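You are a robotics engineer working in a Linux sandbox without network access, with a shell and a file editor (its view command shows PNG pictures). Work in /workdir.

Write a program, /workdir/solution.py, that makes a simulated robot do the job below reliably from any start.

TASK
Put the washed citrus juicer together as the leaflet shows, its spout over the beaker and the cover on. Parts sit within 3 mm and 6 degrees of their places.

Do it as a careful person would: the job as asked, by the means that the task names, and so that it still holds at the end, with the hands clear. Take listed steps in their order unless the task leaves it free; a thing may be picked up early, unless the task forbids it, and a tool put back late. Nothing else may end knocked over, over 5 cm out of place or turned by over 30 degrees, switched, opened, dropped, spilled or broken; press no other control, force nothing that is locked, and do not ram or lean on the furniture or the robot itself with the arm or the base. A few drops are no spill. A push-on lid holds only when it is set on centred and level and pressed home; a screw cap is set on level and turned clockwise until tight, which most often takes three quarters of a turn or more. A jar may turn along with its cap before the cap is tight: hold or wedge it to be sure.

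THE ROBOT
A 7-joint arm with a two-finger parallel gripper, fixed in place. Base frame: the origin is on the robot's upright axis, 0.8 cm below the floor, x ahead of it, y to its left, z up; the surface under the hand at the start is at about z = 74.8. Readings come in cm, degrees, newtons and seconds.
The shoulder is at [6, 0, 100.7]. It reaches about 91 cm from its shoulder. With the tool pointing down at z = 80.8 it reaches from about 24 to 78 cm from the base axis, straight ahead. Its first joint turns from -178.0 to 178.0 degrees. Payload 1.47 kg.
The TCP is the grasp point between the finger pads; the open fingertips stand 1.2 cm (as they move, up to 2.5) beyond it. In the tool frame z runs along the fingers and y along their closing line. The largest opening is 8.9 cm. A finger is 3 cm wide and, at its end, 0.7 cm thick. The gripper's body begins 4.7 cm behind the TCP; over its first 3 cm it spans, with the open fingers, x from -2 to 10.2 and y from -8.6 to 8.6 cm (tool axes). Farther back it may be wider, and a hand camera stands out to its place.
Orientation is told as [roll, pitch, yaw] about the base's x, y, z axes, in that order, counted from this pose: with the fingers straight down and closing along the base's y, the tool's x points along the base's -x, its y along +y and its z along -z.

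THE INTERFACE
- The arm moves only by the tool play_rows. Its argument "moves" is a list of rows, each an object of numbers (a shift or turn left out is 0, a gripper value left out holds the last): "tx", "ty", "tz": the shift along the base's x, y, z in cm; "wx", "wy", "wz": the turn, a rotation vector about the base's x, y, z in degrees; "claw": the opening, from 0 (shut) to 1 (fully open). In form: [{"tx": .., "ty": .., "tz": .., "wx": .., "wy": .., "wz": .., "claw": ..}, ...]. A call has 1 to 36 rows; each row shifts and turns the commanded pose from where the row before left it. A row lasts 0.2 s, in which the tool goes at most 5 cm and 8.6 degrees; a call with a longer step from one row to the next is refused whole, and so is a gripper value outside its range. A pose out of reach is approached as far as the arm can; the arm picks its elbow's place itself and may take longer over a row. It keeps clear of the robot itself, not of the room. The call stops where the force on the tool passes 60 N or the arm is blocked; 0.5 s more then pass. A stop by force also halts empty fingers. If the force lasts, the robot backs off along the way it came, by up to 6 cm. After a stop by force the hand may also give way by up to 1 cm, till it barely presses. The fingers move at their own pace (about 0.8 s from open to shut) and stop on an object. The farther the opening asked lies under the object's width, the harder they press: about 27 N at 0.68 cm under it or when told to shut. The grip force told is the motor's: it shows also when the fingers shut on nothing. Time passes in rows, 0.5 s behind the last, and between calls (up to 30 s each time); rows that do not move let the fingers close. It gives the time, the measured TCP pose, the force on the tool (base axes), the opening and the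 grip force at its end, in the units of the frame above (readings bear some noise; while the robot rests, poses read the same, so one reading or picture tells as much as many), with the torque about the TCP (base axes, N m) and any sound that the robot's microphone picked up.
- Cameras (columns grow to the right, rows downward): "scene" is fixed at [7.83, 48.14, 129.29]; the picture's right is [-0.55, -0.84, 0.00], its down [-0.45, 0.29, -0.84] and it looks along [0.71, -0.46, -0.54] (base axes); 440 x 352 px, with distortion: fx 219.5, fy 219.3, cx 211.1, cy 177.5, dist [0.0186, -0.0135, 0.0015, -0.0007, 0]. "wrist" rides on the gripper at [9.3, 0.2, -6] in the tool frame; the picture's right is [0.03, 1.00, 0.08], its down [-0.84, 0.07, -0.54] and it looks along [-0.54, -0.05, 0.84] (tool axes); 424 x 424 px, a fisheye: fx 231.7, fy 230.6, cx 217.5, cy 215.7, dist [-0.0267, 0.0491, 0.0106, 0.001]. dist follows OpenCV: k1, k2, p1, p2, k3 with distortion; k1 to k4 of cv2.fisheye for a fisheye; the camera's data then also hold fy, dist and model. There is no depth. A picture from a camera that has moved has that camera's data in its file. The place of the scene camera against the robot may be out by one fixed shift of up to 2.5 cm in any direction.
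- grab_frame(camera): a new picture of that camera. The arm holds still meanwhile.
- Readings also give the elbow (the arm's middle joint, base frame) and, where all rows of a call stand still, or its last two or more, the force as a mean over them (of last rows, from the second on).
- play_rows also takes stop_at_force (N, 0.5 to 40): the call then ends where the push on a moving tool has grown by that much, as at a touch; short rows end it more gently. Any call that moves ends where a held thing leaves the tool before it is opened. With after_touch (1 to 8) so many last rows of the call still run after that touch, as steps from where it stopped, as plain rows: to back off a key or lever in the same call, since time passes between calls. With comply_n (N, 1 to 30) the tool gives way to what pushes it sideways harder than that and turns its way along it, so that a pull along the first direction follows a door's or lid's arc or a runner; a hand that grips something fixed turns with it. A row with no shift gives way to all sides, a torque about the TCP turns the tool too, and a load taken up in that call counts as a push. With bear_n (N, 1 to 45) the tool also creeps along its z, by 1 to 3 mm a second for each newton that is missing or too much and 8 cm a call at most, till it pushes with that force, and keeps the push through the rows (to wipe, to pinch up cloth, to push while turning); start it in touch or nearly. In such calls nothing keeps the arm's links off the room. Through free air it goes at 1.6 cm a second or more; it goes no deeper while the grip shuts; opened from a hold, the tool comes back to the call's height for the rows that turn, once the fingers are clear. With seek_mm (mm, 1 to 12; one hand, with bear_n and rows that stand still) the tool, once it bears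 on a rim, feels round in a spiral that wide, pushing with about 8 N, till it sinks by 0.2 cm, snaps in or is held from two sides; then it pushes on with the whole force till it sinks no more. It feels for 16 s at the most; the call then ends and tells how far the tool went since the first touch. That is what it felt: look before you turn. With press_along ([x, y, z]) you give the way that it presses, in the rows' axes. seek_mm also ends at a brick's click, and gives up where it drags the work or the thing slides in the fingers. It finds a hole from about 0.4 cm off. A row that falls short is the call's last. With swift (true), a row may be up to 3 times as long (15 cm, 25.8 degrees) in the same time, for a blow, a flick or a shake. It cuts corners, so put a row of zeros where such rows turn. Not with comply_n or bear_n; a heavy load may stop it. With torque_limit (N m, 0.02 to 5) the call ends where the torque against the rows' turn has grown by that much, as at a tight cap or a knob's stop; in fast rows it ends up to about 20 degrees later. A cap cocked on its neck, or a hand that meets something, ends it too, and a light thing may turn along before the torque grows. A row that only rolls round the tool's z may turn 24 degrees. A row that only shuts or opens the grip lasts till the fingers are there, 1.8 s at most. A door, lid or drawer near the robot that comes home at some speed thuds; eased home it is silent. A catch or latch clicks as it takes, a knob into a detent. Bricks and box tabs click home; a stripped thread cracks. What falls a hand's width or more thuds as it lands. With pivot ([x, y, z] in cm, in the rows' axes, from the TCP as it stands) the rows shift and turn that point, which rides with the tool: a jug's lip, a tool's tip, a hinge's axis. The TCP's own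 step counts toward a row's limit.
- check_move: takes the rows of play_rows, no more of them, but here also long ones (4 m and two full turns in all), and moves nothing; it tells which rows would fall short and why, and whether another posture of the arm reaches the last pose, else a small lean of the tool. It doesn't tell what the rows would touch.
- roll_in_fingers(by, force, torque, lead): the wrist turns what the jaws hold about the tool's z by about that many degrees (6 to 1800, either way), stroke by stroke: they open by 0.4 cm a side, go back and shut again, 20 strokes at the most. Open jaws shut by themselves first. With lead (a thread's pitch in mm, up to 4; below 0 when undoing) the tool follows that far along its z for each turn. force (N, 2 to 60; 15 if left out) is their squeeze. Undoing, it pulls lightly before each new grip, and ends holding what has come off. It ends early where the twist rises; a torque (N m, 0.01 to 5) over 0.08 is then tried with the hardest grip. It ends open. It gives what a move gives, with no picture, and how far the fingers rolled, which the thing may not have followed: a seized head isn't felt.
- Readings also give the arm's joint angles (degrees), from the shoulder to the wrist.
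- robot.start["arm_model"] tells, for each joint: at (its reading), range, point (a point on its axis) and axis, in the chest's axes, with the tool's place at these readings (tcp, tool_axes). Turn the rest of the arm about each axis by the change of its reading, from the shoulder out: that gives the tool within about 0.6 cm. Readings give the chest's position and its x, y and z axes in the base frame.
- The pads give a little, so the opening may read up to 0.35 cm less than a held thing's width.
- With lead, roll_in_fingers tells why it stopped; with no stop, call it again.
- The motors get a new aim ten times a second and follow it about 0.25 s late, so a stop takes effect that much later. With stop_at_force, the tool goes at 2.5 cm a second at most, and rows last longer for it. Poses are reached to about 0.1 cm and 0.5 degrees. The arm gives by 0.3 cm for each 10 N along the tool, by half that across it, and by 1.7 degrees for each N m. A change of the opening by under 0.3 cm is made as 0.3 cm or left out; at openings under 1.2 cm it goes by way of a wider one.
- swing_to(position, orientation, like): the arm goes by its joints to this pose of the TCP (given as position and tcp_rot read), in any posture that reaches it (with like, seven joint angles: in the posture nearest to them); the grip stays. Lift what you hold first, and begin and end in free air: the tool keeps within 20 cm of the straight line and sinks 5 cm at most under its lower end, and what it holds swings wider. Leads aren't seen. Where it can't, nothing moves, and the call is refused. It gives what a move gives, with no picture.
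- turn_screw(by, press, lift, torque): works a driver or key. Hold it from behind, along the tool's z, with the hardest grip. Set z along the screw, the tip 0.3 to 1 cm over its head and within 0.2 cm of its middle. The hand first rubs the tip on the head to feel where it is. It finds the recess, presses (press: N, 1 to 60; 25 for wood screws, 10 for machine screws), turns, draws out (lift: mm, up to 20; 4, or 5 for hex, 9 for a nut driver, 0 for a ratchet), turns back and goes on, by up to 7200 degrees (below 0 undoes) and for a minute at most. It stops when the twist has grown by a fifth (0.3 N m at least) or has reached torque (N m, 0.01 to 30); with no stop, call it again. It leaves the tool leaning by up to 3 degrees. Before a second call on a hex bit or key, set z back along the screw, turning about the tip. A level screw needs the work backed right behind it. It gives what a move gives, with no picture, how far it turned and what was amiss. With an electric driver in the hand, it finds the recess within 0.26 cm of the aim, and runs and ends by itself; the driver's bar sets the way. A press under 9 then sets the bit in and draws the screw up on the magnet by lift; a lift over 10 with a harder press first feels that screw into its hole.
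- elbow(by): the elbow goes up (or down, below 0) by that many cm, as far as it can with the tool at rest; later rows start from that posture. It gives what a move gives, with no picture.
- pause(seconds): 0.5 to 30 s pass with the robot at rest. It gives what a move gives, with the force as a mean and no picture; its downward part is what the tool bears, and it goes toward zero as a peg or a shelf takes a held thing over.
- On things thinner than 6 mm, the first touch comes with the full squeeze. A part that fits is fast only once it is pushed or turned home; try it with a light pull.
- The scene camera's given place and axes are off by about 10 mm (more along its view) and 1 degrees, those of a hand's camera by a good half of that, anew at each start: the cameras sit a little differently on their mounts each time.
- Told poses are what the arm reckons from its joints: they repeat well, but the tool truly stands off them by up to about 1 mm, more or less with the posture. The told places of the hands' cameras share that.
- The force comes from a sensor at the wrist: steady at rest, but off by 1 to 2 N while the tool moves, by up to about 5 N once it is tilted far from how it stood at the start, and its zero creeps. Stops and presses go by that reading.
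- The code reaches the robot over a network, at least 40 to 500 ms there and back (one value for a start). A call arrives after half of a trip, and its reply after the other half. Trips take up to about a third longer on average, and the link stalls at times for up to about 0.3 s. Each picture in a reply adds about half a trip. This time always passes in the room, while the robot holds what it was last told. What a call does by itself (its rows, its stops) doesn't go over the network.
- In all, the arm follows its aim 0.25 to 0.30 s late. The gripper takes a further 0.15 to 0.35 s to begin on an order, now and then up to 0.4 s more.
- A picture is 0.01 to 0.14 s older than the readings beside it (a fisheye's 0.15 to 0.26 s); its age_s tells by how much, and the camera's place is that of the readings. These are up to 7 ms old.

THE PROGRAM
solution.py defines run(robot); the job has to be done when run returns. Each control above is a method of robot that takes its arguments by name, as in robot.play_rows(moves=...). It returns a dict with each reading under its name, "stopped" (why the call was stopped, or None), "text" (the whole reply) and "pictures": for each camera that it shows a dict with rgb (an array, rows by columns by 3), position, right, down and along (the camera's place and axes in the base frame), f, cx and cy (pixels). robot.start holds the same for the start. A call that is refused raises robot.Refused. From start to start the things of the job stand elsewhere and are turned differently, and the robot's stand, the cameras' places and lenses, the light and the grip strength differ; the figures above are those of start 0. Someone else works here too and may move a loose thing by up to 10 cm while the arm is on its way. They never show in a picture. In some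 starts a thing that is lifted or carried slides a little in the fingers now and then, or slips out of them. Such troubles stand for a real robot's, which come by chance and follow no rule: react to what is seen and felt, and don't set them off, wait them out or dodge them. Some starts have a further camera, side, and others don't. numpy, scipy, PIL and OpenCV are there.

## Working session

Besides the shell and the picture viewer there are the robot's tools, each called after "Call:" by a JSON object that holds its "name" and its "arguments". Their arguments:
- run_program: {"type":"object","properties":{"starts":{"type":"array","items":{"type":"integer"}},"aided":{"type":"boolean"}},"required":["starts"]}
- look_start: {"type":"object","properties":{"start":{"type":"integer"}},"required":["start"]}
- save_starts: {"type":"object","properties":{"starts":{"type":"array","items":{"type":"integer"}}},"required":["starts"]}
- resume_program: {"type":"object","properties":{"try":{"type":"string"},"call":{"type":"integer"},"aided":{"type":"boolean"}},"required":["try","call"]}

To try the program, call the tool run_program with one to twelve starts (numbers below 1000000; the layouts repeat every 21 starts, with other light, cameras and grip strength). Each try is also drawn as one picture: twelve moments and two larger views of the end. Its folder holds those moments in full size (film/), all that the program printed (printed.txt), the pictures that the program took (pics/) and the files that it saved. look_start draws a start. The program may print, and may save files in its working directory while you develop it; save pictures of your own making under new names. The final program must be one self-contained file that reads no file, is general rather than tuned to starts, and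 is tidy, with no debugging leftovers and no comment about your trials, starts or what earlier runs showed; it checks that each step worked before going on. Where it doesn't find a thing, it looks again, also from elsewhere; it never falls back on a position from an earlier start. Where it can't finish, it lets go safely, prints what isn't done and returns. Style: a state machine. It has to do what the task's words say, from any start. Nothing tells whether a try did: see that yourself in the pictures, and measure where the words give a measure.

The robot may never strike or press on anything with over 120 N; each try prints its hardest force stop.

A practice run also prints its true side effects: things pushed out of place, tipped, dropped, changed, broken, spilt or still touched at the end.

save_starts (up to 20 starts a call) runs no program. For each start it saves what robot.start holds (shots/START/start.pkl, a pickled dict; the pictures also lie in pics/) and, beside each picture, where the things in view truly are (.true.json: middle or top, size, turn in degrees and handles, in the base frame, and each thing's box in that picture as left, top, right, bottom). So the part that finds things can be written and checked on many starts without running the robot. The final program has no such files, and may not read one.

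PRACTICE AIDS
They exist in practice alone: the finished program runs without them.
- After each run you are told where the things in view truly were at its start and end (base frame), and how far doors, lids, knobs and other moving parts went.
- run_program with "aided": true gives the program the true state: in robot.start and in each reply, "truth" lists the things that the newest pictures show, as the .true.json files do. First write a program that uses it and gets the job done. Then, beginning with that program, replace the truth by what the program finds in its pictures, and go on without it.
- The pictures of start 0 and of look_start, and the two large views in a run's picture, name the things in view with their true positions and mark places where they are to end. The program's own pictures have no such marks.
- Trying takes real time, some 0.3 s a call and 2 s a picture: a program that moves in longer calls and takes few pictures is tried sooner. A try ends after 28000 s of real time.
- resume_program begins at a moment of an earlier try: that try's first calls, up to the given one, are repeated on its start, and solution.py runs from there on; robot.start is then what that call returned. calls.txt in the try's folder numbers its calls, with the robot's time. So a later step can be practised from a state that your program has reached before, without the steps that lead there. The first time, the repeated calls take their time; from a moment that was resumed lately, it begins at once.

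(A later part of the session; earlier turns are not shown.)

View /workdir/v/a.png

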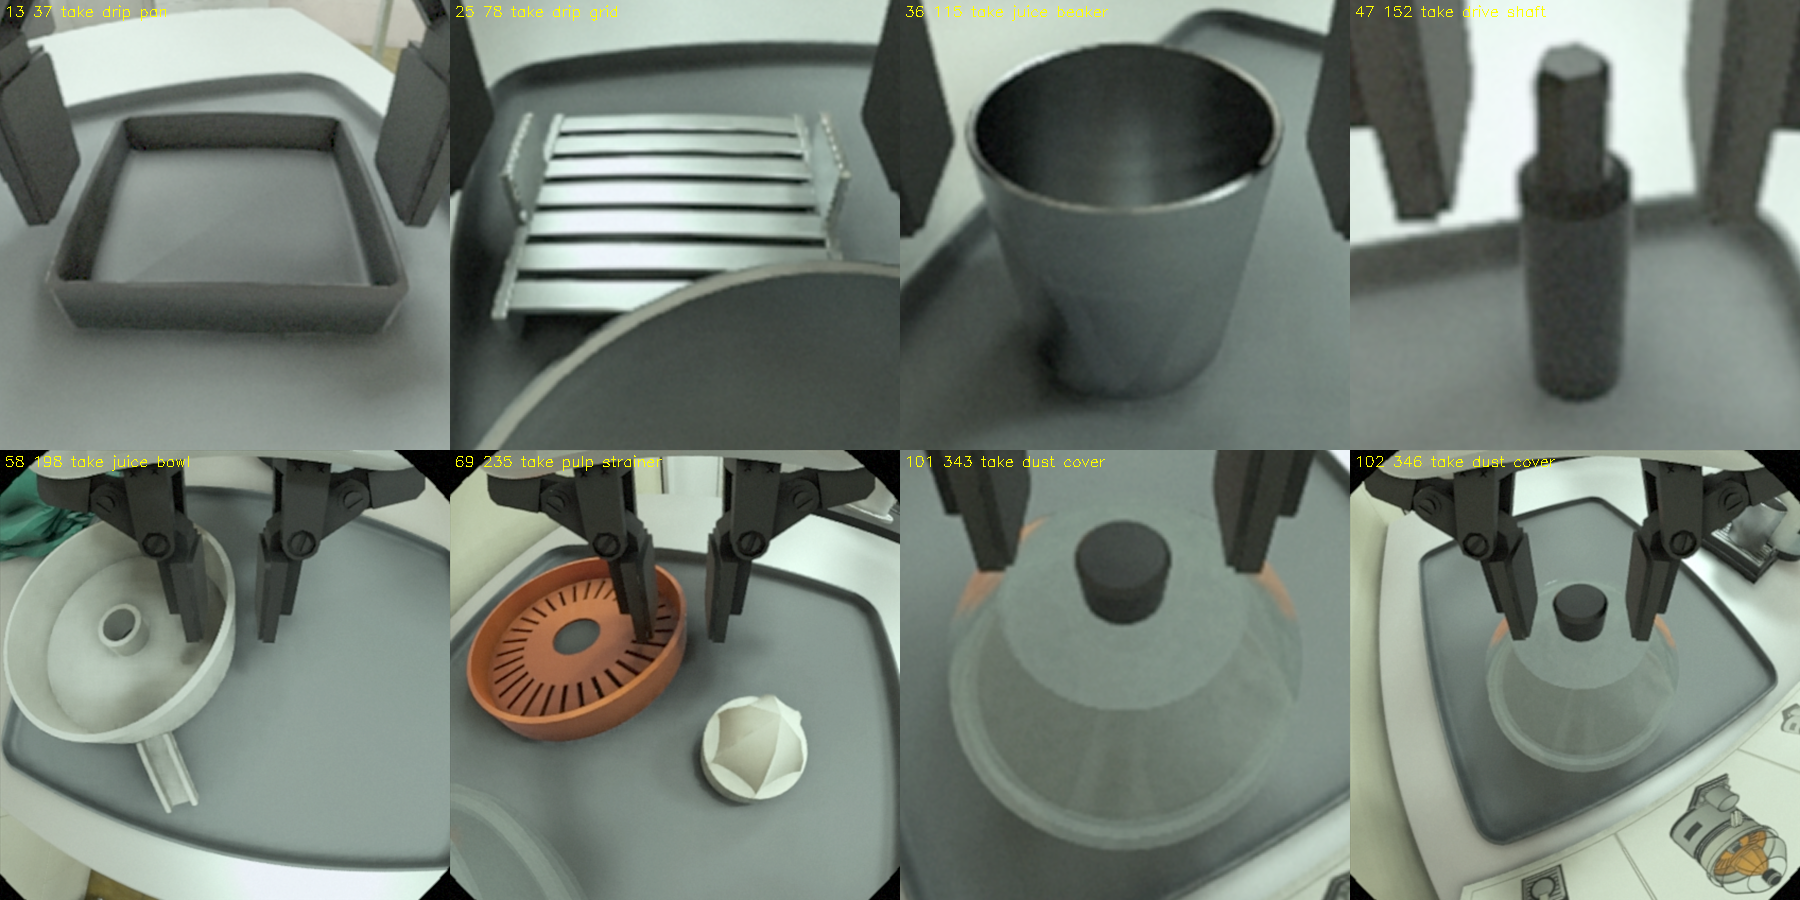

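```bash
cd /workdir && ls && ls runs 2>/dev/null | tail -30; wc -l src/* tools/*; cat src/a_geometry.py src/b_shapes.py
```

```text
__pycache__
pics
runs
shots
solution.py
src
start0
tools
v
013_start12
013_start13
013_start15
013_start16
013_start2
013_start4
013_start5
013_start7
013_start8
014_start1
014_start2
014_start4
015_start2
016_start2
016_start5
017_start2
018_start2
019_start2
020_start2
020_start5
021_start0
021_start1
021_start10
021_start11
021_start3
021_start4
021_start6
021_start7
021_start8
021_start9
    96 src/a_geometry.py
   217 src/b_shapes.py
   316 src/c_vision.py
   137 src/d_arm.py
   171 src/e_bench.py
   327 src/f_job.py
    44 tools/base.py
    23 tools/crop.py
    52 tools/dev.py
    32 tools/e1.py
    20 tools/e2.py
    22 tools/e3.py
    18 tools/e4.py
    14 tools/e5.py
    18 tools/e6.py
    15 tools/g1.py
    11 tools/g2.py
    10 tools/g3.py
   120 tools/geo.py
    25 tools/kin.py
    15 tools/leaf.py
    51 tools/lib.py
     1 tools/mk.sh
    11 tools/mont.py
    52 tools/mv.py
     9 tools/sh.py
    61 tools/shapefit.py
    13 tools/show.py
  1264 tools/sol.py
     8 tools/survey.py
    16 tools/t1.py
     7 tools/t2.py
    24 tools/t3.py
    17 tools/t4.py
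    20 tools/t5.py
     2 tools/tp.sh
     2 tools/tr.sh
  3261 total
"""Puts the citrus juicer together in the order of its leaflet.

The hand camera is calibrated on the motor and the fingers, and every part is found by fitting
the outline of its shape to the pictures.  A state machine (class Job) then takes each part
through: look, grasp, carry, seat by touch, let go, check.

Lengths are in cm, angles in degrees, forces in N; poses are 4 x 4 matrices in the base frame.
"""
from dataclasses import dataclass
from functools import cached_property, lru_cache
from itertools import product

import cv2
import numpy as np
from numpy.linalg import inv, norm
from scipy.ndimage import gaussian_filter1d, maximum_filter
from scipy.spatial import ConvexHull
from scipy.spatial.transform import Rotation

# ---------------------------------------------------------------------------------------------
# Geometry
# ---------------------------------------------------------------------------------------------

X, Y, Z = np.eye(3)


def shift(x=0.0, y=0.0, z=0.0):
    pose = np.eye(4)
    pose[:3, 3] = x, y, z
    return pose


def turn(rotation_vector):
    pose = np.eye(4)
    pose[:3, :3] = Rotation.from_rotvec(rotation_vector, degrees=True).as_matrix()
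    return pose


def motion(six):
    """The pose made of a shift (first three numbers) and a rotation vector (last three)."""
    return shift(*six[:3]) @ turn(six[3:6])


def rotation_vector(pose):
    return Rotation.from_matrix(pose[:3, :3]).as_rotvec(degrees=True)


def origin(pose):
    return pose[:3, 3].copy()


def transform(pose, points):
    return np.asarray(points) @ pose[:3, :3].T + pose[:3, 3]


def about(point, change):
    """A change of pose along the base's axes, made about a point."""
    return shift(*point) @ change @ shift(*-np.asarray(point))


def wrap(angle, period=360.0):
    return (angle + period / 2) % period - period / 2


def bearing(vector):
    return np.degrees(np.arctan2(vector[1], vector[0]))


def direction(angle):
    return np.array([np.cos(np.radians(angle)), np.sin(np.radians(angle)), 0.0])


def unit(vectors):
    return vectors / (norm(vectors, axis=-1, keepdims=True) + 1e-12)


def yaw(pose):
    """The heading of a pose's x axis, read from its y axis so that it holds at any pitch."""
    return wrap(bearing(pose[:3, 1]) - 90)


def lean(pose):
    return np.degrees(np.arccos(np.clip(pose[2, 2], -1, 1)))


def tool_axes(heading, tilt=0.0):
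    """Fingers down, the camera's side toward `heading` and raised by `tilt`."""
    return turn(Z * (heading + 180)) @ turn(Y * (tilt + 180))


def span(reach, step):
    """Evenly spaced values from -reach to reach, with zero among them."""
    count = int(round(reach / step))
    return np.arange(-count, count + 1) * step


# ---------------------------------------------------------------------------------------------
# Shapes, at nominal size: origin in the middle of the foot, z up, tongue and spout toward -y
# ---------------------------------------------------------------------------------------------

DARK, LIGHT, EITHER = "dark", "light", "darker or lighter"
ORANGE, HOLE = "orange", "a hole in orange"
GLINT, BUSY = "a thin bright line", "full of edges"


def lathe(*profile, sides=48):
    """The corners of a body turned from (radius, height) pairs; one of them lies toward y."""
    angle = np.pi / 2 + np.arange(sides) * 2 * np.pi / sides
    return np.vstack([np.c_[r * np.cos(angle), r * np.sin(angle), np.full(sides, z)]
                      for r, z in profile])


def box(xs, ys, zs):
    return np.array(list(product(xs, ys, zs)), float)


class Solid:
    """A convex piece of a thing, or a flat mark on its upper side.

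    The tone tells how it stands out from what lies around it; with none it only hides things.
    """

    def __init__(self, corners, tone=None):
        self.corners, self.tone = corners, tone
        self.flat = np.ptp(corners[:, 2]) < 1e-6

    @cached_property
    def faces(self):
        return np.unique(ConvexHull(self.corners).equations.round(4), axis=0)

    def distance(self, points):
        return (points @ self.faces[:, :3].T + self.faces[:, 3]).max(axis=1)

    def entry(self, eye, points, margin=0.0):
        """Where the rays from the eye (0) through the points (1) enter; infinite if they miss."""
        rate = (points - eye) @ self.faces[:, :3].T + 1e-9
        at = (margin - self.faces[:, :3] @ eye - self.faces[:, 3]) / rate
        enter = np.where(rate < 0, at, 0).max(axis=1)
        return np.where(enter < np.where(rate > 0, at, np.inf).min(axis=1), enter, np.inf)

    def silhouette(self, eye, spacing=0.013):
        """Points on the outline, `spacing` radians apart, and the outward normals there."""
        rays = self.corners - eye
        ahead = unit(rays.mean(axis=0))
        if (unit(rays) @ ahead).min() < 0.2 or (self.flat and ahead[2] > -0.2):
            return np.empty((0, 3)), np.empty((0, 3))
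        right = unit(np.cross(ahead, [0.3, 0.5, 0.81]))
        flat = np.c_[rays @ right, rays @ np.cross(ahead, right)] / (rays @ ahead)[:, None]
        start = ConvexHull(flat).vertices
        end = np.roll(start, -1)
        length = norm(flat[end] - flat[start], axis=1)
        run = np.r_[0, np.cumsum(length)]
        at = np.arange(spacing / 2, run[-1], spacing)
        side = np.searchsorted(run, at) - 1
        along = (self.corners[end] - self.corners[start])[side]
        points = self.corners[start[side]] + along * ((at - run[side]) / length[side])[:, None]
        return points, unit(np.cross(along, points - eye))


@dataclass
class Shape:
    solids: list
    period: float = 0.0     # the turn after which it looks the same; 0 for a round thing
    rings: tuple = ()       # for the wide search: a tone, then (height, inner, outer radius)s
    proof: float = 0.6      # the support from which it counts as found

    @cached_property
    def corners(self):
        return np.vstack([solid.corners for solid in self.solids])

    @cached_property
    def height(self):
        return self.corners[:, 2].max()

    @cached_property
    def radius(self):
        return norm(self.corners[:, :2], axis=1).max()

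    @cached_property
    def girth(self):
        """Half its width, without tongue or spout."""
        return self.corners[:, 0].max()


SHAFT_FLATS = 0.95          # the width of the shaft's hexagonal tip

SHAPES = {
    "motor": Shape([Solid(lathe((6.66, 0), (6.81, 0.98)), DARK),
                    Solid(lathe((6.65, 0.98), (5.9, 8.8))),
                    Solid(lathe((6.23, 8.8), (6.23, 9.83)), DARK),
                    Solid(lathe((5.3, 9.83), (5.3, 10.35))),
                    Solid(lathe((0.45, 10.35), (0.45, 11.2), sides=6)),
                    Solid(box((-4.25, 4.25), (-15.35, -7.0), (0, 1.2)), DARK),
                    Solid(box((-4.25, 4.25), (-7.0, -5), (0, 0.65)), DARK)],
                   360, (DARK, (8.8, 5.0, 7.2), (9.8, 5.0, 7.2))),
    "drip pan": Shape([Solid(box((-3.77, 3.77), (-3.77, 3.77), (0, 1.52)), DARK)],
                      90, (DARK, (0, 3.3, 5.8), (1.5, 3.3, 5.8)), 0.72),
    "drip grid": Shape([Solid(box((-3.49, 3.49), (-3.3, 3.3), (0, 0.88)))]
                       + [Solid(box((3.22 * s, 3.49 * s), (-1.1, 1.1), (0.88, 2.63)))
                          for s in (-1, 1)]
                       + [Solid(box((-3.16, 3.16), (y - 0.16, y + 0.16), (0.91,)), DARK)
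                          for y in np.linspace(-2.43, 2.43, 6)]
                       + [Solid(box((-3.49, 3.49), (-3.27, 3.27), (0.91,)), EITHER)],
                       180, (BUSY, (0.9, 1.8, 5.8)), 0.72),
    "juice beaker": Shape([Solid(lathe((2.27, 0), (2.58, 5.78)), EITHER),
                           Solid(lathe((2.57, 5.8)), GLINT)],
                          0, (GLINT, (5.8, 2.55, 3.5)), 0.42),
    "drive shaft": Shape([Solid(lathe((0.81, 0), (0.81, 4.7), (0.55, 4.95), sides=24), DARK),
                          Solid(lathe((0.5, 4.95), (0.5, 6.55), (0.35, 6.75), sides=12), DARK)],
                         0, (DARK, (0.3, 0.3, 1.5), (1.7, 0.3, 1.5), (3.1, 0.3, 1.5),
                             (4.5, 0.3, 1.5), (6.5, 0, 1.2))),
    "juice bowl": Shape([Solid(lathe((6.11, 0.88), (6.11, 4.95)), LIGHT),
                         Solid(lathe((4.85, 0), (4.85, 0.88), sides=24)),
                         Solid(np.vstack([box((-0.75, 0.75), (-6,), (1.0, 1.9)),
                                          box((-0.75, 0.75), (-10.0,), (0.1, 0.98))]), LIGHT),
                         Solid(lathe((0.91, 2.48), sides=24), DARK)],
                        360, (LIGHT, (0.9, 5.6, 6.8), (4.9, 5.6, 6.8))),
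    "pulp strainer": Shape([Solid(lathe((5.65, 0), (5.74, 1.78)), ORANGE),
                            Solid(lathe((1.32, 0.21), sides=24), HOLE)],
                           0, (ORANGE, (0, 5.0, 6.5), (1.8, 5.0, 6.5))),
    "small reamer": Shape([Solid(lathe((1.72, 0), (1.8, 1.05), (1.4, 2.0), (0.77, 2.86),
                                       (0.05, 3.37), sides=32), LIGHT)],
                          0, (LIGHT, (0, 1.2, 2.4), (1.0, 1.2, 2.4), (2.9, 0, 1.4))),
    "large reamer": Shape([Solid(lathe((2.72, 0), (2.72, 1.0), (2.37, 2.2), (1.71, 3.4),
                                       (0.85, 4.35), (0.05, 4.88), sides=32), ORANGE)],
                          0, (ORANGE, (0, 2.1, 3.4), (1.0, 2.1, 3.4), (3.4, 1.0, 2.4))),
    "dust cover": Shape([Solid(lathe((1.14, 6.45), (1.14, 7.9), sides=24), DARK),
                         Solid(lathe((6.1, 0.88), (6.1, 3.1), (3.2, 6.44)), EITHER),
                         Solid(lathe((6.35, 0), (6.62, 0.88)), EITHER)],
                        0, (DARK, (6.5, 0.6, 1.8), (7.9, 0.6, 1.8)), 0.46),
}

FULL_OPENING = 8.9


def fingertip(opening):
    """How far the fingertips stand beyond the TCP; they swing on links of 5.5 cm."""
    return np.sqrt(5.5 ** 2 - (opening / 2 - 0.9) ** 2) - 3.0


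@lru_cache(maxsize=None)
def hand_shape(opening):
    """The fingers, their links and the gripper's body, in the tool frame."""
    inner, tip = opening / 2, fingertip(opening)
    solids = [Solid(box((-2.1, 2.1), (-5.6, 5.6), (-14, -4.2)))]
    for s in (-1, 1):
        pad, back = s * inner, s * (inner + 0.77)
        solids += [Solid(np.vstack([box((-1.42, 1.42), (pad,), (tip - 3.7, tip - 0.11)),
                                    box((-1.47, 1.47), (pad + s * 0.22, back),
                                        (tip - 3.7, tip - 0.08))]), DARK),
                   Solid(box((-1.6, 1.6), (pad + s * 0.4, pad + s * 0.95), (tip - 5, tip - 1.5))),
                   Solid(np.vstack([box((-1.6, 1.6), (pad, pad + s * 1.7), (tip - 3.8,)),
                                    box((-1.6, 1.6), (pad - s * 0.5, pad + s * 4.5), (tip - 6.2,)),
                                    box((-1.6, 1.6), (s * 1.5, pad + s * 4.5), (-7,))]))]
    return Shape(solids)


@lru_cache(maxsize=None)
def hand_points(opening):
    """Points on the lower and outer side of the hand, with its camera and wrist."""
    inner, tip = opening / 2, fingertip(opening)
    edge = ([(0, 0), (0.75, 0)] + [(1.5, up) for up in np.linspace(0.7, 3.7, 6)]
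            + [(1.9, 4.4), (2.3, 4.75), (2.7, 5.1), (3.4, 5.6), (4.2, 6.2), (4.2, 7.5)])
    fingers = [(x, s * (inner + out), tip - up)
               for x in span(1.6, 0.8) for s in (-1, 1) for out, up in edge]
    return np.vstack([fingers, box(span(2, 1), span(5, 1), (-4.7,)),
                      box((-3, 3), span(5, 1), (-8,)), box((-3.8, 3.8), span(4, 1), (-11,)),
                      box(9.5 + span(2, 1), span(3, 1), (-4.7,)), box((12.5,), span(3, 1), (-8,)),
                      lathe((4.5, -15), (5, -20), (6, -26), sides=12)])


@dataclass(eq=False)
class Thing:
    shape: Shape
    pose: np.ndarray
    scale: float = 1.0

    @property
    def frame(self):
        """From the shape's nominal measures to the base frame."""
        return self.pose @ np.diag([self.scale] * 3 + [1.0])

    @property
    def corners(self):
        return transform(self.frame, self.shape.corners)

    @property
    def foot(self):
        return self.corners[:, 2].min()

    @property
    def top(self):
        return self.corners[:, 2].max()

    @property
    def middle(self):
        return transform(self.frame, Z * self.shape.height / 2)

    @property
    def size(self):
        """The radius of a ball about the middle that holds the thing."""
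        return self.scale * np.hypot(self.shape.radius, self.shape.height / 2)

    def at(self, pose):
        return Thing(self.shape, pose, self.scale)

    def distance(self, points):
        """How far the nearest of the points is from the thing, up to 3 cm."""
        near = transform(inv(self.frame), points[norm(points - self.middle, axis=1) < self.size + 3])
        return min(solid.distance(near).min(initial=3.0)
                   for solid in self.shape.solids if not solid.flat)
```

```bash
cd /workdir && cat src/c_vision.py
```

```text
# ---------------------------------------------------------------------------------------------
# Vision
# ---------------------------------------------------------------------------------------------

def sample(image, pixels, outside=0.0):
    """The image's values at a two-dimensional array of pixel positions."""
    return cv2.remap(image, pixels.astype(np.float32), None, cv2.INTER_LINEAR,
                     borderMode=cv2.BORDER_CONSTANT, borderValue=outside)


class View:
    """A picture with its camera; `hand` is the gripper that the camera rides on, if any."""

    def __init__(self, picture, hand=None, mount=np.zeros(6)):
        self.rgb, self.hand = np.asarray(picture["rgb"], np.float32), hand
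        self.focus = np.array([picture["f"], picture.get("fy", picture["f"])])
        self.centre = np.array([picture["cx"], picture["cy"]])
        self.fisheye = picture.get("model") == "fisheye"
        self.distortion = np.r_[picture.get("dist", ()), np.zeros(5)][:5]
        left, _, right = np.linalg.svd(np.c_[picture["right"], picture["down"], picture["along"]])
        self.told = shift(*picture["position"])
        self.told[:3, :3] = left @ right
        self.set_mount(mount)

    def set_mount(self, mount):
        """Corrects the told place of a hand camera by a motion in the tool frame."""
        self.pose = self.told
        if self.hand:
            self.pose = self.hand.pose @ motion(mount) @ inv(self.hand.pose) @ self.told
        self.eye = origin(self.pose)

    def project(self, points):
        x, y, z = np.moveaxis((points - self.eye) @ self.pose[:3, :3], -1, 0)
        k, radius = self.distortion, np.hypot(x, y) + 1e-9
        if self.fisheye:
            angle = np.arctan2(radius, z)
            spread = angle * np.polyval([k[3], k[2], k[1], k[0], 1], np.minimum(angle, 1.4) ** 2)
        else:
            slope = radius / np.maximum(z, 0.1 * radius)
            spread = slope * np.polyval([k[4], k[1], k[0], 1], np.minimum(slope, 1.4) ** 2)
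        return np.stack([x, y], -1) * (spread / radius)[..., None] * self.focus + self.centre

    @cached_property
    def usable(self):
        """1 where the picture shows the room or the hand, 0 at its border and black corners."""
        rows, columns = np.indices(self.rgb.shape[:2])
        off_axis = norm((np.stack([columns, rows], -1) - self.centre) / self.focus, axis=-1)
        return np.pad((off_axis < (1.06 if self.fisheye else 2))[4:-4, 4:-4], 4).astype(np.float32)

    @cached_property
    def beside_hand(self):
        """As `usable`, and 0 on the hand too."""
        mask = self.usable.copy()
        for solid in self.hand.shape.solids if self.hand else ():
            rim = solid.silhouette(transform(inv(self.hand.pose), self.eye))[0]
            if len(rim):
                cv2.fillPoly(mask, [self.project(transform(self.hand.pose, rim)).astype(np.int32)], 0)
        return cv2.erode(mask, np.ones((7, 7)))

    @cached_property
    def light(self):
        return self.rgb.mean(axis=2) + 20

    @cached_property
    def orange(self):
        return self.rgb[..., 0] - self.rgb[..., 2]

    def channel(self, tone):
        """An image in which things of that tone are higher than what surrounds them."""
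        image = self.orange if tone in (ORANGE, HOLE) else self.light
        return -image if tone in (DARK, HOLE) else image

    def relative(self, tone, blur):
        """As `channel`, but blurred and free of the exposure."""
        if tone == BUSY:
            edges = np.hypot(*np.gradient(self.relative(LIGHT, 0.7)))
            return 0.4 * cv2.GaussianBlur(np.log(edges + 0.02), (0, 0), 3)
        if tone == GLINT:
            lines = cv2.morphologyEx(self.relative(LIGHT, 0.7), cv2.MORPH_TOPHAT, np.ones((5, 5)))
            return 0.4 * cv2.GaussianBlur(np.log(lines + 0.03), (0, 0), blur)
        light = cv2.GaussianBlur(self.light, (0, 0), blur)
        if tone in (ORANGE, HOLE):
            return 0.5 * cv2.GaussianBlur(self.channel(tone), (0, 0), blur) / light
        return -np.log(light) if tone == DARK else np.log(light)


@dataclass
class Outline:
    """The visible outline of a thing in one view; points and normals in the shape's frame."""
    points: np.ndarray
    normals: np.ndarray
    tones: np.ndarray
    share: float            # how much of the whole outline this is


def outline(thing, view, others=(), aloft=False):
    """Leaves out what is hidden, and edges in front of the same tone.

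    A light thing is sure to be lighter than its surroundings only on the tray, not `aloft`.
    """
    frame = thing.frame
    eye = transform(inv(frame), view.eye)
    pieces = [(solid, *solid.silhouette(eye)) for solid in thing.shape.solids if solid.tone]
    points, normals = (np.vstack([piece[i] for piece in pieces]) for i in (1, 2))
    counts = [len(piece[1]) for piece in pieces]
    owner = np.repeat([id(piece[0]) for piece in pieces], counts)
    tones = np.repeat([piece[0].tone for piece in pieces], counts)
    mark = np.repeat([piece[0].flat for piece in pieces], counts)
    beside = points + normals * 0.011 * norm(points - eye, axis=1, keepdims=True)
    keep = np.ones(len(points), bool)
    for solid in thing.shape.solids:
        if not solid.flat:
            hidden = (solid.entry(eye, points, -0.03) < 0.99) & ~(mark & (solid.distance(points) < 0))
            merged = (tones == solid.tone) & np.isfinite(solid.entry(eye, beside))
            keep &= ~(hidden | merged) | (owner == id(solid))
    whole = max(keep.sum(), 1)
    if keep.any():
        keep &= sample(view.usable, view.project(transform(frame, points))[None])[0] > 0.99
    sight = unit(thing.middle - view.eye)
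    in_line = [other for other in others
               if norm(np.cross(other.middle - view.eye, sight)) < other.size + 2 * thing.size]
    for other in in_line + ([view.hand] if view.hand and thing.shape is not view.hand.shape else []):
        into = inv(other.frame) @ frame
        for solid in other.shape.solids:
            if not solid.flat:
                entry = solid.entry(transform(into, eye), transform(into, points[keep]), 0.12)
                keep[keep] = (entry > 1) & (np.isinf(entry) | (tones[keep] != solid.tone))
    if aloft:
        tones = np.where(tones == LIGHT, EITHER, tones)
    return Outline(points[keep], normals[keep], tones[keep], keep.sum() / whole)


class Edges:
    """The edges of a view that lie within `window` pixels of an outline."""

    def __init__(self, thing, view, line, window):
        self.view, self.points = view, line.points
        pixels = view.project(transform(thing.frame, line.points))
        self.normals = unit(view.project(transform(thing.frame, line.points + 0.02 * line.normals))
                            - pixels)
        steps = span(window + 1, 0.25)
        across = pixels[:, None] + self.normals[:, None] * steps[:, None]
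        along = (self.normals[:, ::-1] * [1, -1])[:, None]
        slope = np.zeros(across.shape[:2])
        for tone in set(line.tones):
            rows, image = line.tones == tone, view.channel(tone)
            profile = np.mean([sample(image, (across + k * along)[rows]) for k in span(1.5, 0.75)], 0)
            fall = -4 * gaussian_filter1d(profile, 2.4, axis=1, order=1, mode="nearest")
            if tone == GLINT:
                fall = np.minimum(np.roll(fall, -4, axis=1), -np.roll(fall, 4, axis=1))
            slope[rows] = abs(fall) if tone == EITHER else fall
        best = (slope * np.exp(-0.5 * (steps / window) ** 2))[:, 3:-3].argmax(axis=1) + 3
        before, peak, after = (slope[np.arange(len(best)), best + k] for k in (-1, 0, 1))
        bend = np.minimum(before - 2 * peak + after, -1e-6)
        self.offsets = steps[best] + np.clip((before - after) / (8 * bend), -1, 1)
        self.pixels = pixels + self.normals * self.offsets[:, None]
        contrast = peak / sample(view.light, self.pixels[None], 255)[0]
        self.strength = np.clip((contrast - 0.012) / 0.035, 0, 1)

    def misfit(self, frame):
        return ((self.view.project(transform(frame, self.points)) - self.pixels) * self.normals).sum(1)


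def find_edges(thing, views, window, others=(), aloft=False):
    lines = [(view, outline(thing, view, others, aloft)) for view in views]
    return [Edges(thing, view, line, window) for view, line in lines if len(line.points) > 5]


def support(thing, views, others=(), aloft=False):
    """How well the pictures bear out that the thing is there, from 0 to 1."""
    found = find_edges(thing, views, 3, others, aloft)
    agreeing = sum((edges.strength * np.exp(-(edges.offsets / 1.5) ** 4)).sum() for edges in found)
    return agreeing / (sum(len(edges.points) for edges in found) + 10)


def shows_turn(thing, views, others=()):
    """Whether the views show enough of the edges that move when it turns about its upright."""
    lines = [outline(thing, view, others) for view in views]
    return sum((abs(np.cross(line.points, line.normals)[:, 2]) > 1).sum() for line in lines) > 12


def refine(values, spread, measure, windows):
    """Robust Gauss-Newton steps on values expected within `spread` of zero; 0 holds one fixed.

    measure(values, window) gives the edges' strengths and a function for their misfit.
    """
    free = np.flatnonzero(spread)
    prior = np.diag(1 / np.asarray(spread, float)[free] ** 2)
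    for window in windows:
        strength, misfit = measure(values, window)
        if len(strength) < 10:
            break
        error = misfit(values)
        slopes = np.array([misfit(values + 1e-3 * np.eye(len(values))[i]) - error for i in free]) / 1e-3
        weighted = slopes * strength / (1 + (error / (0.3 * window)) ** 2)
        values[free] -= np.linalg.solve(weighted @ slopes.T + prior,
                                        weighted @ error + prior @ values[free])
    return values


def fit(thing, views, spread, others=(), aloft=False, axes=None, windows=(5, 3, 2, 2)):
    """Moves the thing onto its edges, by about `spread` (shifts, turns) along and about `axes`."""
    axes = shift(*origin(thing.pose)) if axes is None else axes

    def moved(values):
        return thing.at(axes @ motion(values) @ inv(axes) @ thing.pose)

    def measure(values, window):
        found = find_edges(moved(values), views, window, others, aloft)
        return (np.concatenate([[]] + [edges.strength for edges in found]),
                lambda trial: np.concatenate([edges.misfit(moved(trial).frame) for edges in found]))

    return moved(refine(np.zeros(6), spread, measure, windows))


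def calibrate(motor, views, mount, windows):
    """Fits the motor's pose and size and the camera's mount, with the fingers as a gauge."""
    def changed(values):
        for view in views:
            view.set_mount(values[:6])
        return Thing(motor.shape, motor.pose @ motion(values[6:12]), motor.scale + values[12])

    def measure(values, window):
        found = find_edges(changed(values), views, window)
        fingers = [edges for view in views for edges in find_edges(view.hand, [view], window)]

        def misfit(trial):
            frame = changed(trial).frame
            return np.concatenate([edges.misfit(frame) for edges in found]
                                  + [edges.misfit(edges.view.hand.pose) for edges in fingers])
        return np.concatenate([[]] + [edges.strength for edges in found + fingers]), misfit

    spread = [0.6] * 6 + [2, 2, 2, 0, 0, 10, 0.05]
    values = refine(np.r_[mount, np.zeros(7)], spread, measure, windows)
    return changed(values), values[:6]


def scan(thing, views, poses, shifts, step, others=(), aloft=False):
    """The best match among the given poses, each tried with all the shifts (`step` apart)."""
    images, best, best_score = {}, thing, -np.inf
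    for pose in poses:
        trial, total, count = thing.at(pose), np.zeros(len(shifts)), 10
        for view in views:
            line = outline(trial, view, others, aloft)
            thin = slice(None, None, 1 + len(line.points) // 120)
            points, tones = transform(trial.frame, line.points[thin]), line.tones[thin]
            gap = max(1.0, 0.6 * step * view.focus[0] / norm(thing.middle - view.eye))
            out = gap * unit(view.project(points + 0.02 * line.normals[thin] @ pose[:3, :3].T)
                             - view.project(points))
            for tone in set(tones):
                if (view, tone) not in images:
                    images[view, tone] = view.relative(tone, 0.6 * gap)
                rows, image = tones == tone, images[view, tone]
                pixels = view.project(points[rows] + shifts[:, None])
                drop = np.nan_to_num(sample(image, pixels - out[rows] * (tone != GLINT), np.nan)
                                     - sample(image, pixels + out[rows], np.nan))
                total += np.tanh((abs(drop) - 0.04 if tone == EITHER else drop) / 0.25).sum(axis=1)
            count += len(points)
        if total.max() / count > best_score:
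            best, best_score = thing.at(shift(*shifts[total.argmax()]) @ pose), total.max() / count
    return best


def ring_peaks(rings, scale, views, floor, middle, reach, cell, count, allowed):
    """The likeliest places, within `reach` of `middle`, of a thing that shows these rings."""
    tone, *slices = rings
    slices = np.array(slices) * scale
    border = int(slices[:, 2].max() / cell) + 2
    steps = span(reach + border * cell, cell)
    plane = np.stack(np.meshgrid(middle[0] + steps, middle[1] + steps, [floor], indexing="ij"), -1)[:, :, 0]

    def shifted(array, offset=(0, 0)):
        i, j = border + np.round(np.asarray(offset[:2]) / cell).astype(int)
        return array[i:i + len(steps) - 2 * border, j:j + len(steps) - 2 * border]

    places = shifted(plane)
    total, weight = np.zeros(places.shape[:2]), np.full(places.shape[:2], 8.0)
    for view in views:
        image = np.where(view.beside_hand > 0, view.relative(tone, 0.8), np.float32("nan"))
        maps = [sample(image, view.project(plane + Z * z), np.nan) for z in slices[:, 0]]
        height = view.eye[2] - floor
        for way in map(direction, np.arange(0, 360, 22.5)):
            ahead = ((places - view.eye) @ way).astype(np.float32)
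            shadows = [(ahead + np.float32((inner + outer) / 2)) * np.float32(height / (height - z))
                       for z, inner, outer in slices]
            longest = np.max(shadows, axis=0)
            for (_, inner, outer), level, shadow in zip(slices, maps, shadows):
                drop = shifted(level, way * inner) - shifted(level, way * outer)
                on_outline = (shadow > longest - 0.4) & np.isfinite(drop)
                total += np.where(on_outline, np.tanh(drop / 0.35), 0)
                weight += on_outline
    score = np.where(allowed(places), total / weight, 0)
    peaks = (score == maximum_filter(score, int(3 / cell))) & (score > 0.08)
    return places[peaks][np.argsort(-score[peaks])[:count]]


def home_in(thing, views, reach, step, others=(), turns=None, rise=0.1):
    """Scans about a thing's rough place, at all `turns` about its upright, and fits it."""
    period = thing.shape.period
    if turns is None:
        turns = np.arange(0, period or 1, 7.5)
    poses = [about(origin(thing.pose), turn(Z * angle)) @ thing.pose for angle in turns]
    thing = scan(thing, views, poses, box(span(reach, step), span(reach, step), [0]), step, others)
    return fit(thing, views, [1, 1, rise, 0, 0, 10 if len(turns) > 1 else 0], others)



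def rough_mount(views):
    """The shift of the camera on its mount that brings the fingers to where they are seen."""
    found = []
    for view in views:
        shifts = box(*[span(1.8, 0.2)] * 3) @ view.hand.pose[:3, :3].T
        seen = scan(view.hand, [view], [view.hand.pose], shifts, 0.2)
        found.append(origin(inv(seen.pose) @ view.hand.pose))
    return np.r_[np.median(found, axis=0), 0, 0, 0]
```

```bash
cd /workdir && cat src/d_arm.py src/e_bench.py
```

```text
# ---------------------------------------------------------------------------------------------
# The arm
# ---------------------------------------------------------------------------------------------

class Trouble(Exception):
    """A step did not go as planned."""


def told_pose(reply):
    pose = shift(*reply["position"])
    pose[:3, :3] = Rotation.from_euler("xyz", reply["tcp_rot"], degrees=True).as_matrix()
    return pose @ turn(Y * 180)


class Kinematics:
    """Which poses the arm reaches, and in which posture."""

    def __init__(self, start):
        model = start["arm_model"]
        chest = shift(*start["chest position"])
        chest[:3, :3] = np.transpose(start["chest axes"])
        self.rest, self.limits, self.tool = np.array(model["at"]), np.array(model["range"]), told_pose(start)
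        self.points = transform(chest, model["point"])
        self.axes = unit(np.array(model["axis"]) @ chest[:3, :3].T)
        self.shoulder = self.points[0]

    def outward(self, point):
        return (point - self.shoulder) * [1, 1, 0]

    def forward(self, joints):
        """The tool's pose, and a point on each joint's axis with that axis."""
        turns = Rotation.from_rotvec(self.axes * (joints - self.rest)[:, None], degrees=True)
        link, points, axes = np.eye(4), [], []
        for point, axis, matrix in zip(self.points, self.axes, turns.as_matrix()):
            points.append(transform(link, point))
            axes.append(link[:3, :3] @ axis)
            link[:3, :3] = link[:3, :3] @ matrix
            link[:3, 3] = points[-1] - link[:3, :3] @ point
        return link @ self.tool, np.array(points), np.array(axes)

    def solve(self, pose, joints, fixed):
        """The joints for a pose, starting from the given ones and keeping one fixed; or None."""
        joints, free = np.array(joints, float), np.arange(7) != fixed
        for _ in range(25):
            tool, points, axes = self.forward(joints)
            twist = np.radians(rotation_vector(pose @ inv(tool)))
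            error = np.r_[origin(pose) - origin(tool), 30 * twist]
            if norm(error) < 0.05:
                return wrap(joints)
            slopes = np.c_[np.cross(axes, origin(tool) - points), 30 * axes][free]
            step = np.degrees(np.linalg.solve(slopes @ slopes.T + 0.5 * np.eye(6), slopes @ error))
            joints[free] += step * min(1, 25 / abs(step).max())
        return None

    def elbow_up(self, pose, bend=35):
        """The joints for a pose with the elbow up and bent by at least `bend`; or None."""
        azimuth = bearing(self.outward(origin(pose)))
        joints = self.solve(pose, [azimuth, 25, 0, 95, 0, 70, azimuth - bearing(pose[:3, 0])], 2)
        return None if joints is None or joints[3] < bend else joints

    def posture(self, pose, bend=35):
        """As `elbow_up`, but with the elbow aside where the wrist would pass its limit."""
        joints = self.elbow_up(pose, bend)
        if joints is None or abs(joints[6]) < self.limits[6, 1] - 1:
            return joints
        joints[6] = np.sign(joints[6]) * (self.limits[6, 1] - 4)
        asides = [self.solve(pose, joints + [-swivel, 0, swivel, 0, 0, 0, 0], 6) for swivel in (60, -60)]
        return min((aside for aside in asides if aside is not None
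                    and np.all((aside > self.limits[:, 0]) & (aside < self.limits[:, 1]))),
                   key=lambda aside: norm(aside - joints), default=None)

    def drawn_in(self, pose):
        """The pose, moved toward the shoulder as far as is needed to reach it."""
        inward = -unit(self.outward(origin(pose)))
        for distance in np.arange(0, 45):
            if self.elbow_up(shift(*inward * distance) @ pose) is not None:
                return shift(*inward * distance) @ pose
        raise Trouble("a pose is out of reach")


class Arm:
    """Moves the tool, and keeps the newest readings and the commanded pose (`aim`)."""

    def __init__(self, robot):
        self.robot, self.kinematics = robot, Kinematics(robot.start)
        self.note(robot.start)

    def note(self, reply, aim=None):
        """Keeps a reply's readings; tells whether its call ran to the end."""
        self.pose, self.opening = told_pose(reply), reply["grip_width"]
        self.joints, self.squeeze = np.array(reply["joint angles"]), reply["gripper_force"]
        arrived = not reply.get("stopped") and "out of reach" not in reply.get("text", "")
        self.aim = aim if arrived and aim is not None else self.pose
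        if arrived and aim is not None: trace("         off", origin(self.pose) - origin(aim), rotation_vector(self.pose @ inv(aim)))  # DEV
        return arrived

    @property
    def hand(self):
        return Thing(hand_shape(round(self.opening, 2)), self.pose)

    def move(self, *poses, stride=3.0, **options):
        """Goes through the poses in straight lines; tells whether it came to the end."""
        rows = []
        for start, end in zip((self.aim,) + poses, poses):
            change = np.r_[origin(end) - origin(start), rotation_vector(end @ inv(start))]
            count = 1 + int(max(norm(change[:3]) / stride, norm(change[3:]) / 6))
            row = dict(zip(("tx", "ty", "tz", "wx", "wy", "wz"), (change / count).tolist()))
            rows += [row] * count
        rows.append({"tz": 0.0})
        return all(self.note(self.robot.play_rows(moves=rows[i:i + 36], **options), poses[-1])
                   for i in range(0, len(rows), 36))

    def feel(self, *poses, stride=0.5, force=4.0):
        """As `move`, but slowly, and stopping at a touch."""
        return self.move(*poses, stride=stride, stop_at_force=force)

    def seek(self, force=3.0, reach=0.4):
        """Bears down lightly and feels round for the place where the load sinks in."""
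        self.note(self.robot.play_rows(moves=[{"tz": 0.0}] * 3, bear_n=force, seek_mm=10 * reach,
                                       press_along=[0, 0, -1]))

    def swing(self, pose, joints):
        """Goes by the joints; tells whether it arrived."""
        angles = Rotation.from_matrix((pose @ turn(Y * 180))[:3, :3]).as_euler("xyz", degrees=True)
        reply = self.robot.swing_to(position=origin(pose).tolist(), orientation=angles.tolist(),
                                    like=joints.tolist())
        return self.note(reply, pose)

    def open_to(self, opening):
        claw = float(np.clip(opening / FULL_OPENING, 0, 1))
        self.note(self.robot.play_rows(moves=[{"claw": claw}]), self.aim)

    def picture(self):
        self.note(self.robot.pause(seconds=0.5), self.aim)
        return self.robot.grab_frame(camera="wrist")["pictures"]["wrist"]


# ---------------------------------------------------------------------------------------------
# The bench: what stands where, and how the hand gets about over it
# ---------------------------------------------------------------------------------------------

TRAY_FLOOR = 0.4            # above the table
HEADROOM = 3.0              # between the highest thing and whatever travels over it


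class Bench:
    def __init__(self, arm, start):
        self.arm, self.kinematics = arm, arm.kinematics
        self.things = {}
        self.seated = []
        self.load = None                    # what the fingers hold, in the tool frame
        self.mount = np.zeros(6)
        self.camera = transform(inv(arm.pose), start["pictures"]["wrist"]["position"])
        self.fixed_cameras = [np.array(picture["position"])
                              for name, picture in start["pictures"].items() if name != "wrist"]

    @property
    def motor(self):
        return self.things["motor"]

    @property
    def table(self):
        return self.motor.pose[2, 3]

    @property
    def held(self):
        return self.load.at(self.arm.pose @ self.load.pose)

    def others(self, *names):
        return [thing for name, thing in self.things.items() if name not in names]

    def place_motor(self, motor):
        """Notes the motor's new place; the parts on it go along."""
        for name in self.seated:
            thing = self.things[name]
            self.things[name] = thing.at(motor.pose @ inv(self.motor.pose) @ thing.pose)
        self.things["motor"] = motor

    # Getting about

    def underside(self, pose):
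        """The height of the lowest point of the hand and its load."""
        points = hand_points(2.0)
        if self.load:
            points = np.vstack([points, self.load.corners])
        return transform(pose, points)[:, 2].min()

    def ascent(self, pose, headroom=HEADROOM):
        """The way up from a pose until all is cleared; it bends inward where the reach ends."""
        top = max((thing.top for thing in self.things.values()), default=0)
        rise = max(0, top + headroom - self.underside(pose))
        return [self.kinematics.drawn_in(shift(z=height) @ pose)
                for height in np.linspace(0, rise, 2 + int(rise / 2.5))[1:]]

    def rise(self, headroom=HEADROOM):
        way = self.ascent(self.arm.aim, headroom)
        if way[-1][2, 3] > self.arm.aim[2, 3] + 0.3 and not self.arm.move(*way):
            raise Trouble("the hand was stopped on its way up")

    def travel(self, pose):
        """Goes up, and across to where the way down to the pose begins."""
        for headroom in (HEADROOM, HEADROOM + 6):
            self.rise(headroom)
            goal = self.ascent(pose, headroom)[-1]
            joints = self.kinematics.posture(goal)
            if joints is None:
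                raise Trouble("no posture of the arm suits")
            heights = [self.underside(self.kinematics.forward(between)[0])
                       for between in np.linspace(self.arm.joints, joints, 12)]
            if min(heights) > min(heights[0], heights[-1]) - HEADROOM / 2:
                break
        if not self.arm.swing(goal, joints):
            raise Trouble("the hand was stopped on its way across")

    def descend(self, pose):
        if not self.arm.feel(*self.ascent(pose)[-2::-1], pose):
            raise Trouble("the hand was stopped on its way down")

    def awkwardness(self, pose, width, thing, name):
        """How tight it is to take or set down the thing at this tool pose, and the best opening."""
        others = self.others(name)

        def tightness(opening):
            room = min(other.distance(transform(pose, hand_points(opening))) for other in others)
            return np.inf if room < 0.05 else 4 * max(1.2 - room, 0) + 3 / (opening - width)

        tight, opening = min((tightness(opening), opening) for opening in
                             {min(round(width + spare, 1), FULL_OPENING) for spare in (1, 1.4, 2)})
        if np.isinf(tight):
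            return np.inf, opening
        tops = [other.top for other in others
                if norm((other.middle - thing.middle)[:2]) < other.size + thing.size + 3]
        above = shift(z=max(tops + [thing.foot + 1.5]) + 1.5 - thing.foot) @ pose
        postures = [self.kinematics.posture(end, bend=42) for end in (pose, above)]
        if any(joints is None for joints in postures):
            return np.inf, opening
        points = transform(pose, hand_points(opening))
        corners = np.vstack([other.corners for other in self.things.values()] + [self.explored])
        sides = ConvexHull(corners[:, :2]).equations
        overhang = (points[:, :2] @ sides[:, :2].T + sides[:, 2]).max()
        wrist = transform(above, Z * np.arange(-30, 0, 5)[:, None])
        to_camera = min((norm(wrist - eye, axis=1).min() for eye in self.fixed_cameras), default=99)
        joints = abs(np.array(postures))
        return np.maximum([tight, 0.3 * overhang, 0.5 * (16 - to_camera),
                           0.05 * (55 - joints[:, 3].min()), 0.2 * (25 - joints[:, 5].min()),
                           0.002 * joints[:, 6].max(), 0.06 * (joints[:, 6].max() - 135)], 0).sum(), opening

    # Looking

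    def look(self):
        picture = self.arm.picture()
        return View(picture, self.arm.hand, self.mount)

    def look_at(self, point, side, tilt, distance):
        """A view of the point, with the camera turned by `side` from the far side of the hand."""
        heading = bearing(self.kinematics.outward(point)) + side
        sight = self.camera + distance * unit(np.array([-0.45, 0, 0.9]))
        self.travel(shift(*point) @ tool_axes(heading, tilt) @ shift(*-sight))
        return self.look()

    def look_over(self, point, variation=0):
        """Three views of the place about a point, with the hand kept on the motor's side."""
        outward = self.kinematics.outward
        side = 1 if np.cross(outward(point), outward(self.motor.middle))[2] > 0 else -1
        return [self.look_at(point, side * (angle + variation), tilt, distance)
                for angle, tilt, distance in ((130, 0, 35), (70, 5, 33), (0, 32, 33))]

    def confirm(self, name, views, spread=0.5):
        """Fits a thing that should stand where it was; tells whether it does."""
        thing, others = self.things[name], self.others(name) + ([self.held] if self.load else [])
        aloft = name in self.seated
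        seen = fit(thing, views, [spread, spread, 0, 0, 0, 3 * shows_turn(thing, views, others)], others, aloft)
        score = support(seen, views, others, aloft)
        trace("confirm", name, round(score, 2), origin(seen.pose) - origin(thing.pose), thing=(name, seen))  # DEV
        if score < 0.7 * thing.shape.proof:
            return False
        self.things[name] = seen
        return True

    def search(self, name, views, middle, reach):
        """The best match for an upright loose part about `middle`, if it is good enough."""
        shape, scale, others = SHAPES[name], self.motor.scale, self.others(name)

        def vacant(places):
            return np.all([norm((places - origin(other.pose))[..., :2], axis=-1)
                           > other.shape.girth + shape.girth - 1 for other in others], axis=0)

        peaks = ring_peaks(shape.rings, scale, views, self.table + TRAY_FLOOR, middle, reach, 0.3, 4, vacant)
        doubt = 3.6 if shape.rings[0] == BUSY else 1.2
        found = [home_in(Thing(shape, shift(*peak), scale), views, doubt, 0.2, others) for peak in peaks]
        scores = [support(thing, views, others) for thing in found]
        if found: trace("search", name, np.round(scores, 2), thing=(name, found[np.argmax(scores)]))  # DEV
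        return found[np.argmax(scores)] if max(scores, default=0) > shape.proof else None

    def search_motor(self, view, floor, scale):
        """The motor and its support, by the best match in one view."""
        def in_reach(places):
            distance = norm(self.kinematics.outward(places), axis=-1)
            return (distance > 25) & (distance < 82)

        shape, ahead = SHAPES["motor"], self.kinematics.shoulder + 25 * X
        found = [home_in(Thing(shape, shift(*peak), scale), [view], 1.5, 0.5,
                         turns=np.arange(0, 360, 15), rise=2)
                 for peak in ring_peaks(shape.rings, scale, [view], floor, ahead, 75, 0.7, 4, in_reach)]
        return max(((support(thing, [view]), thing) for thing in found),
                   key=lambda match: match[0], default=(0, None))
```

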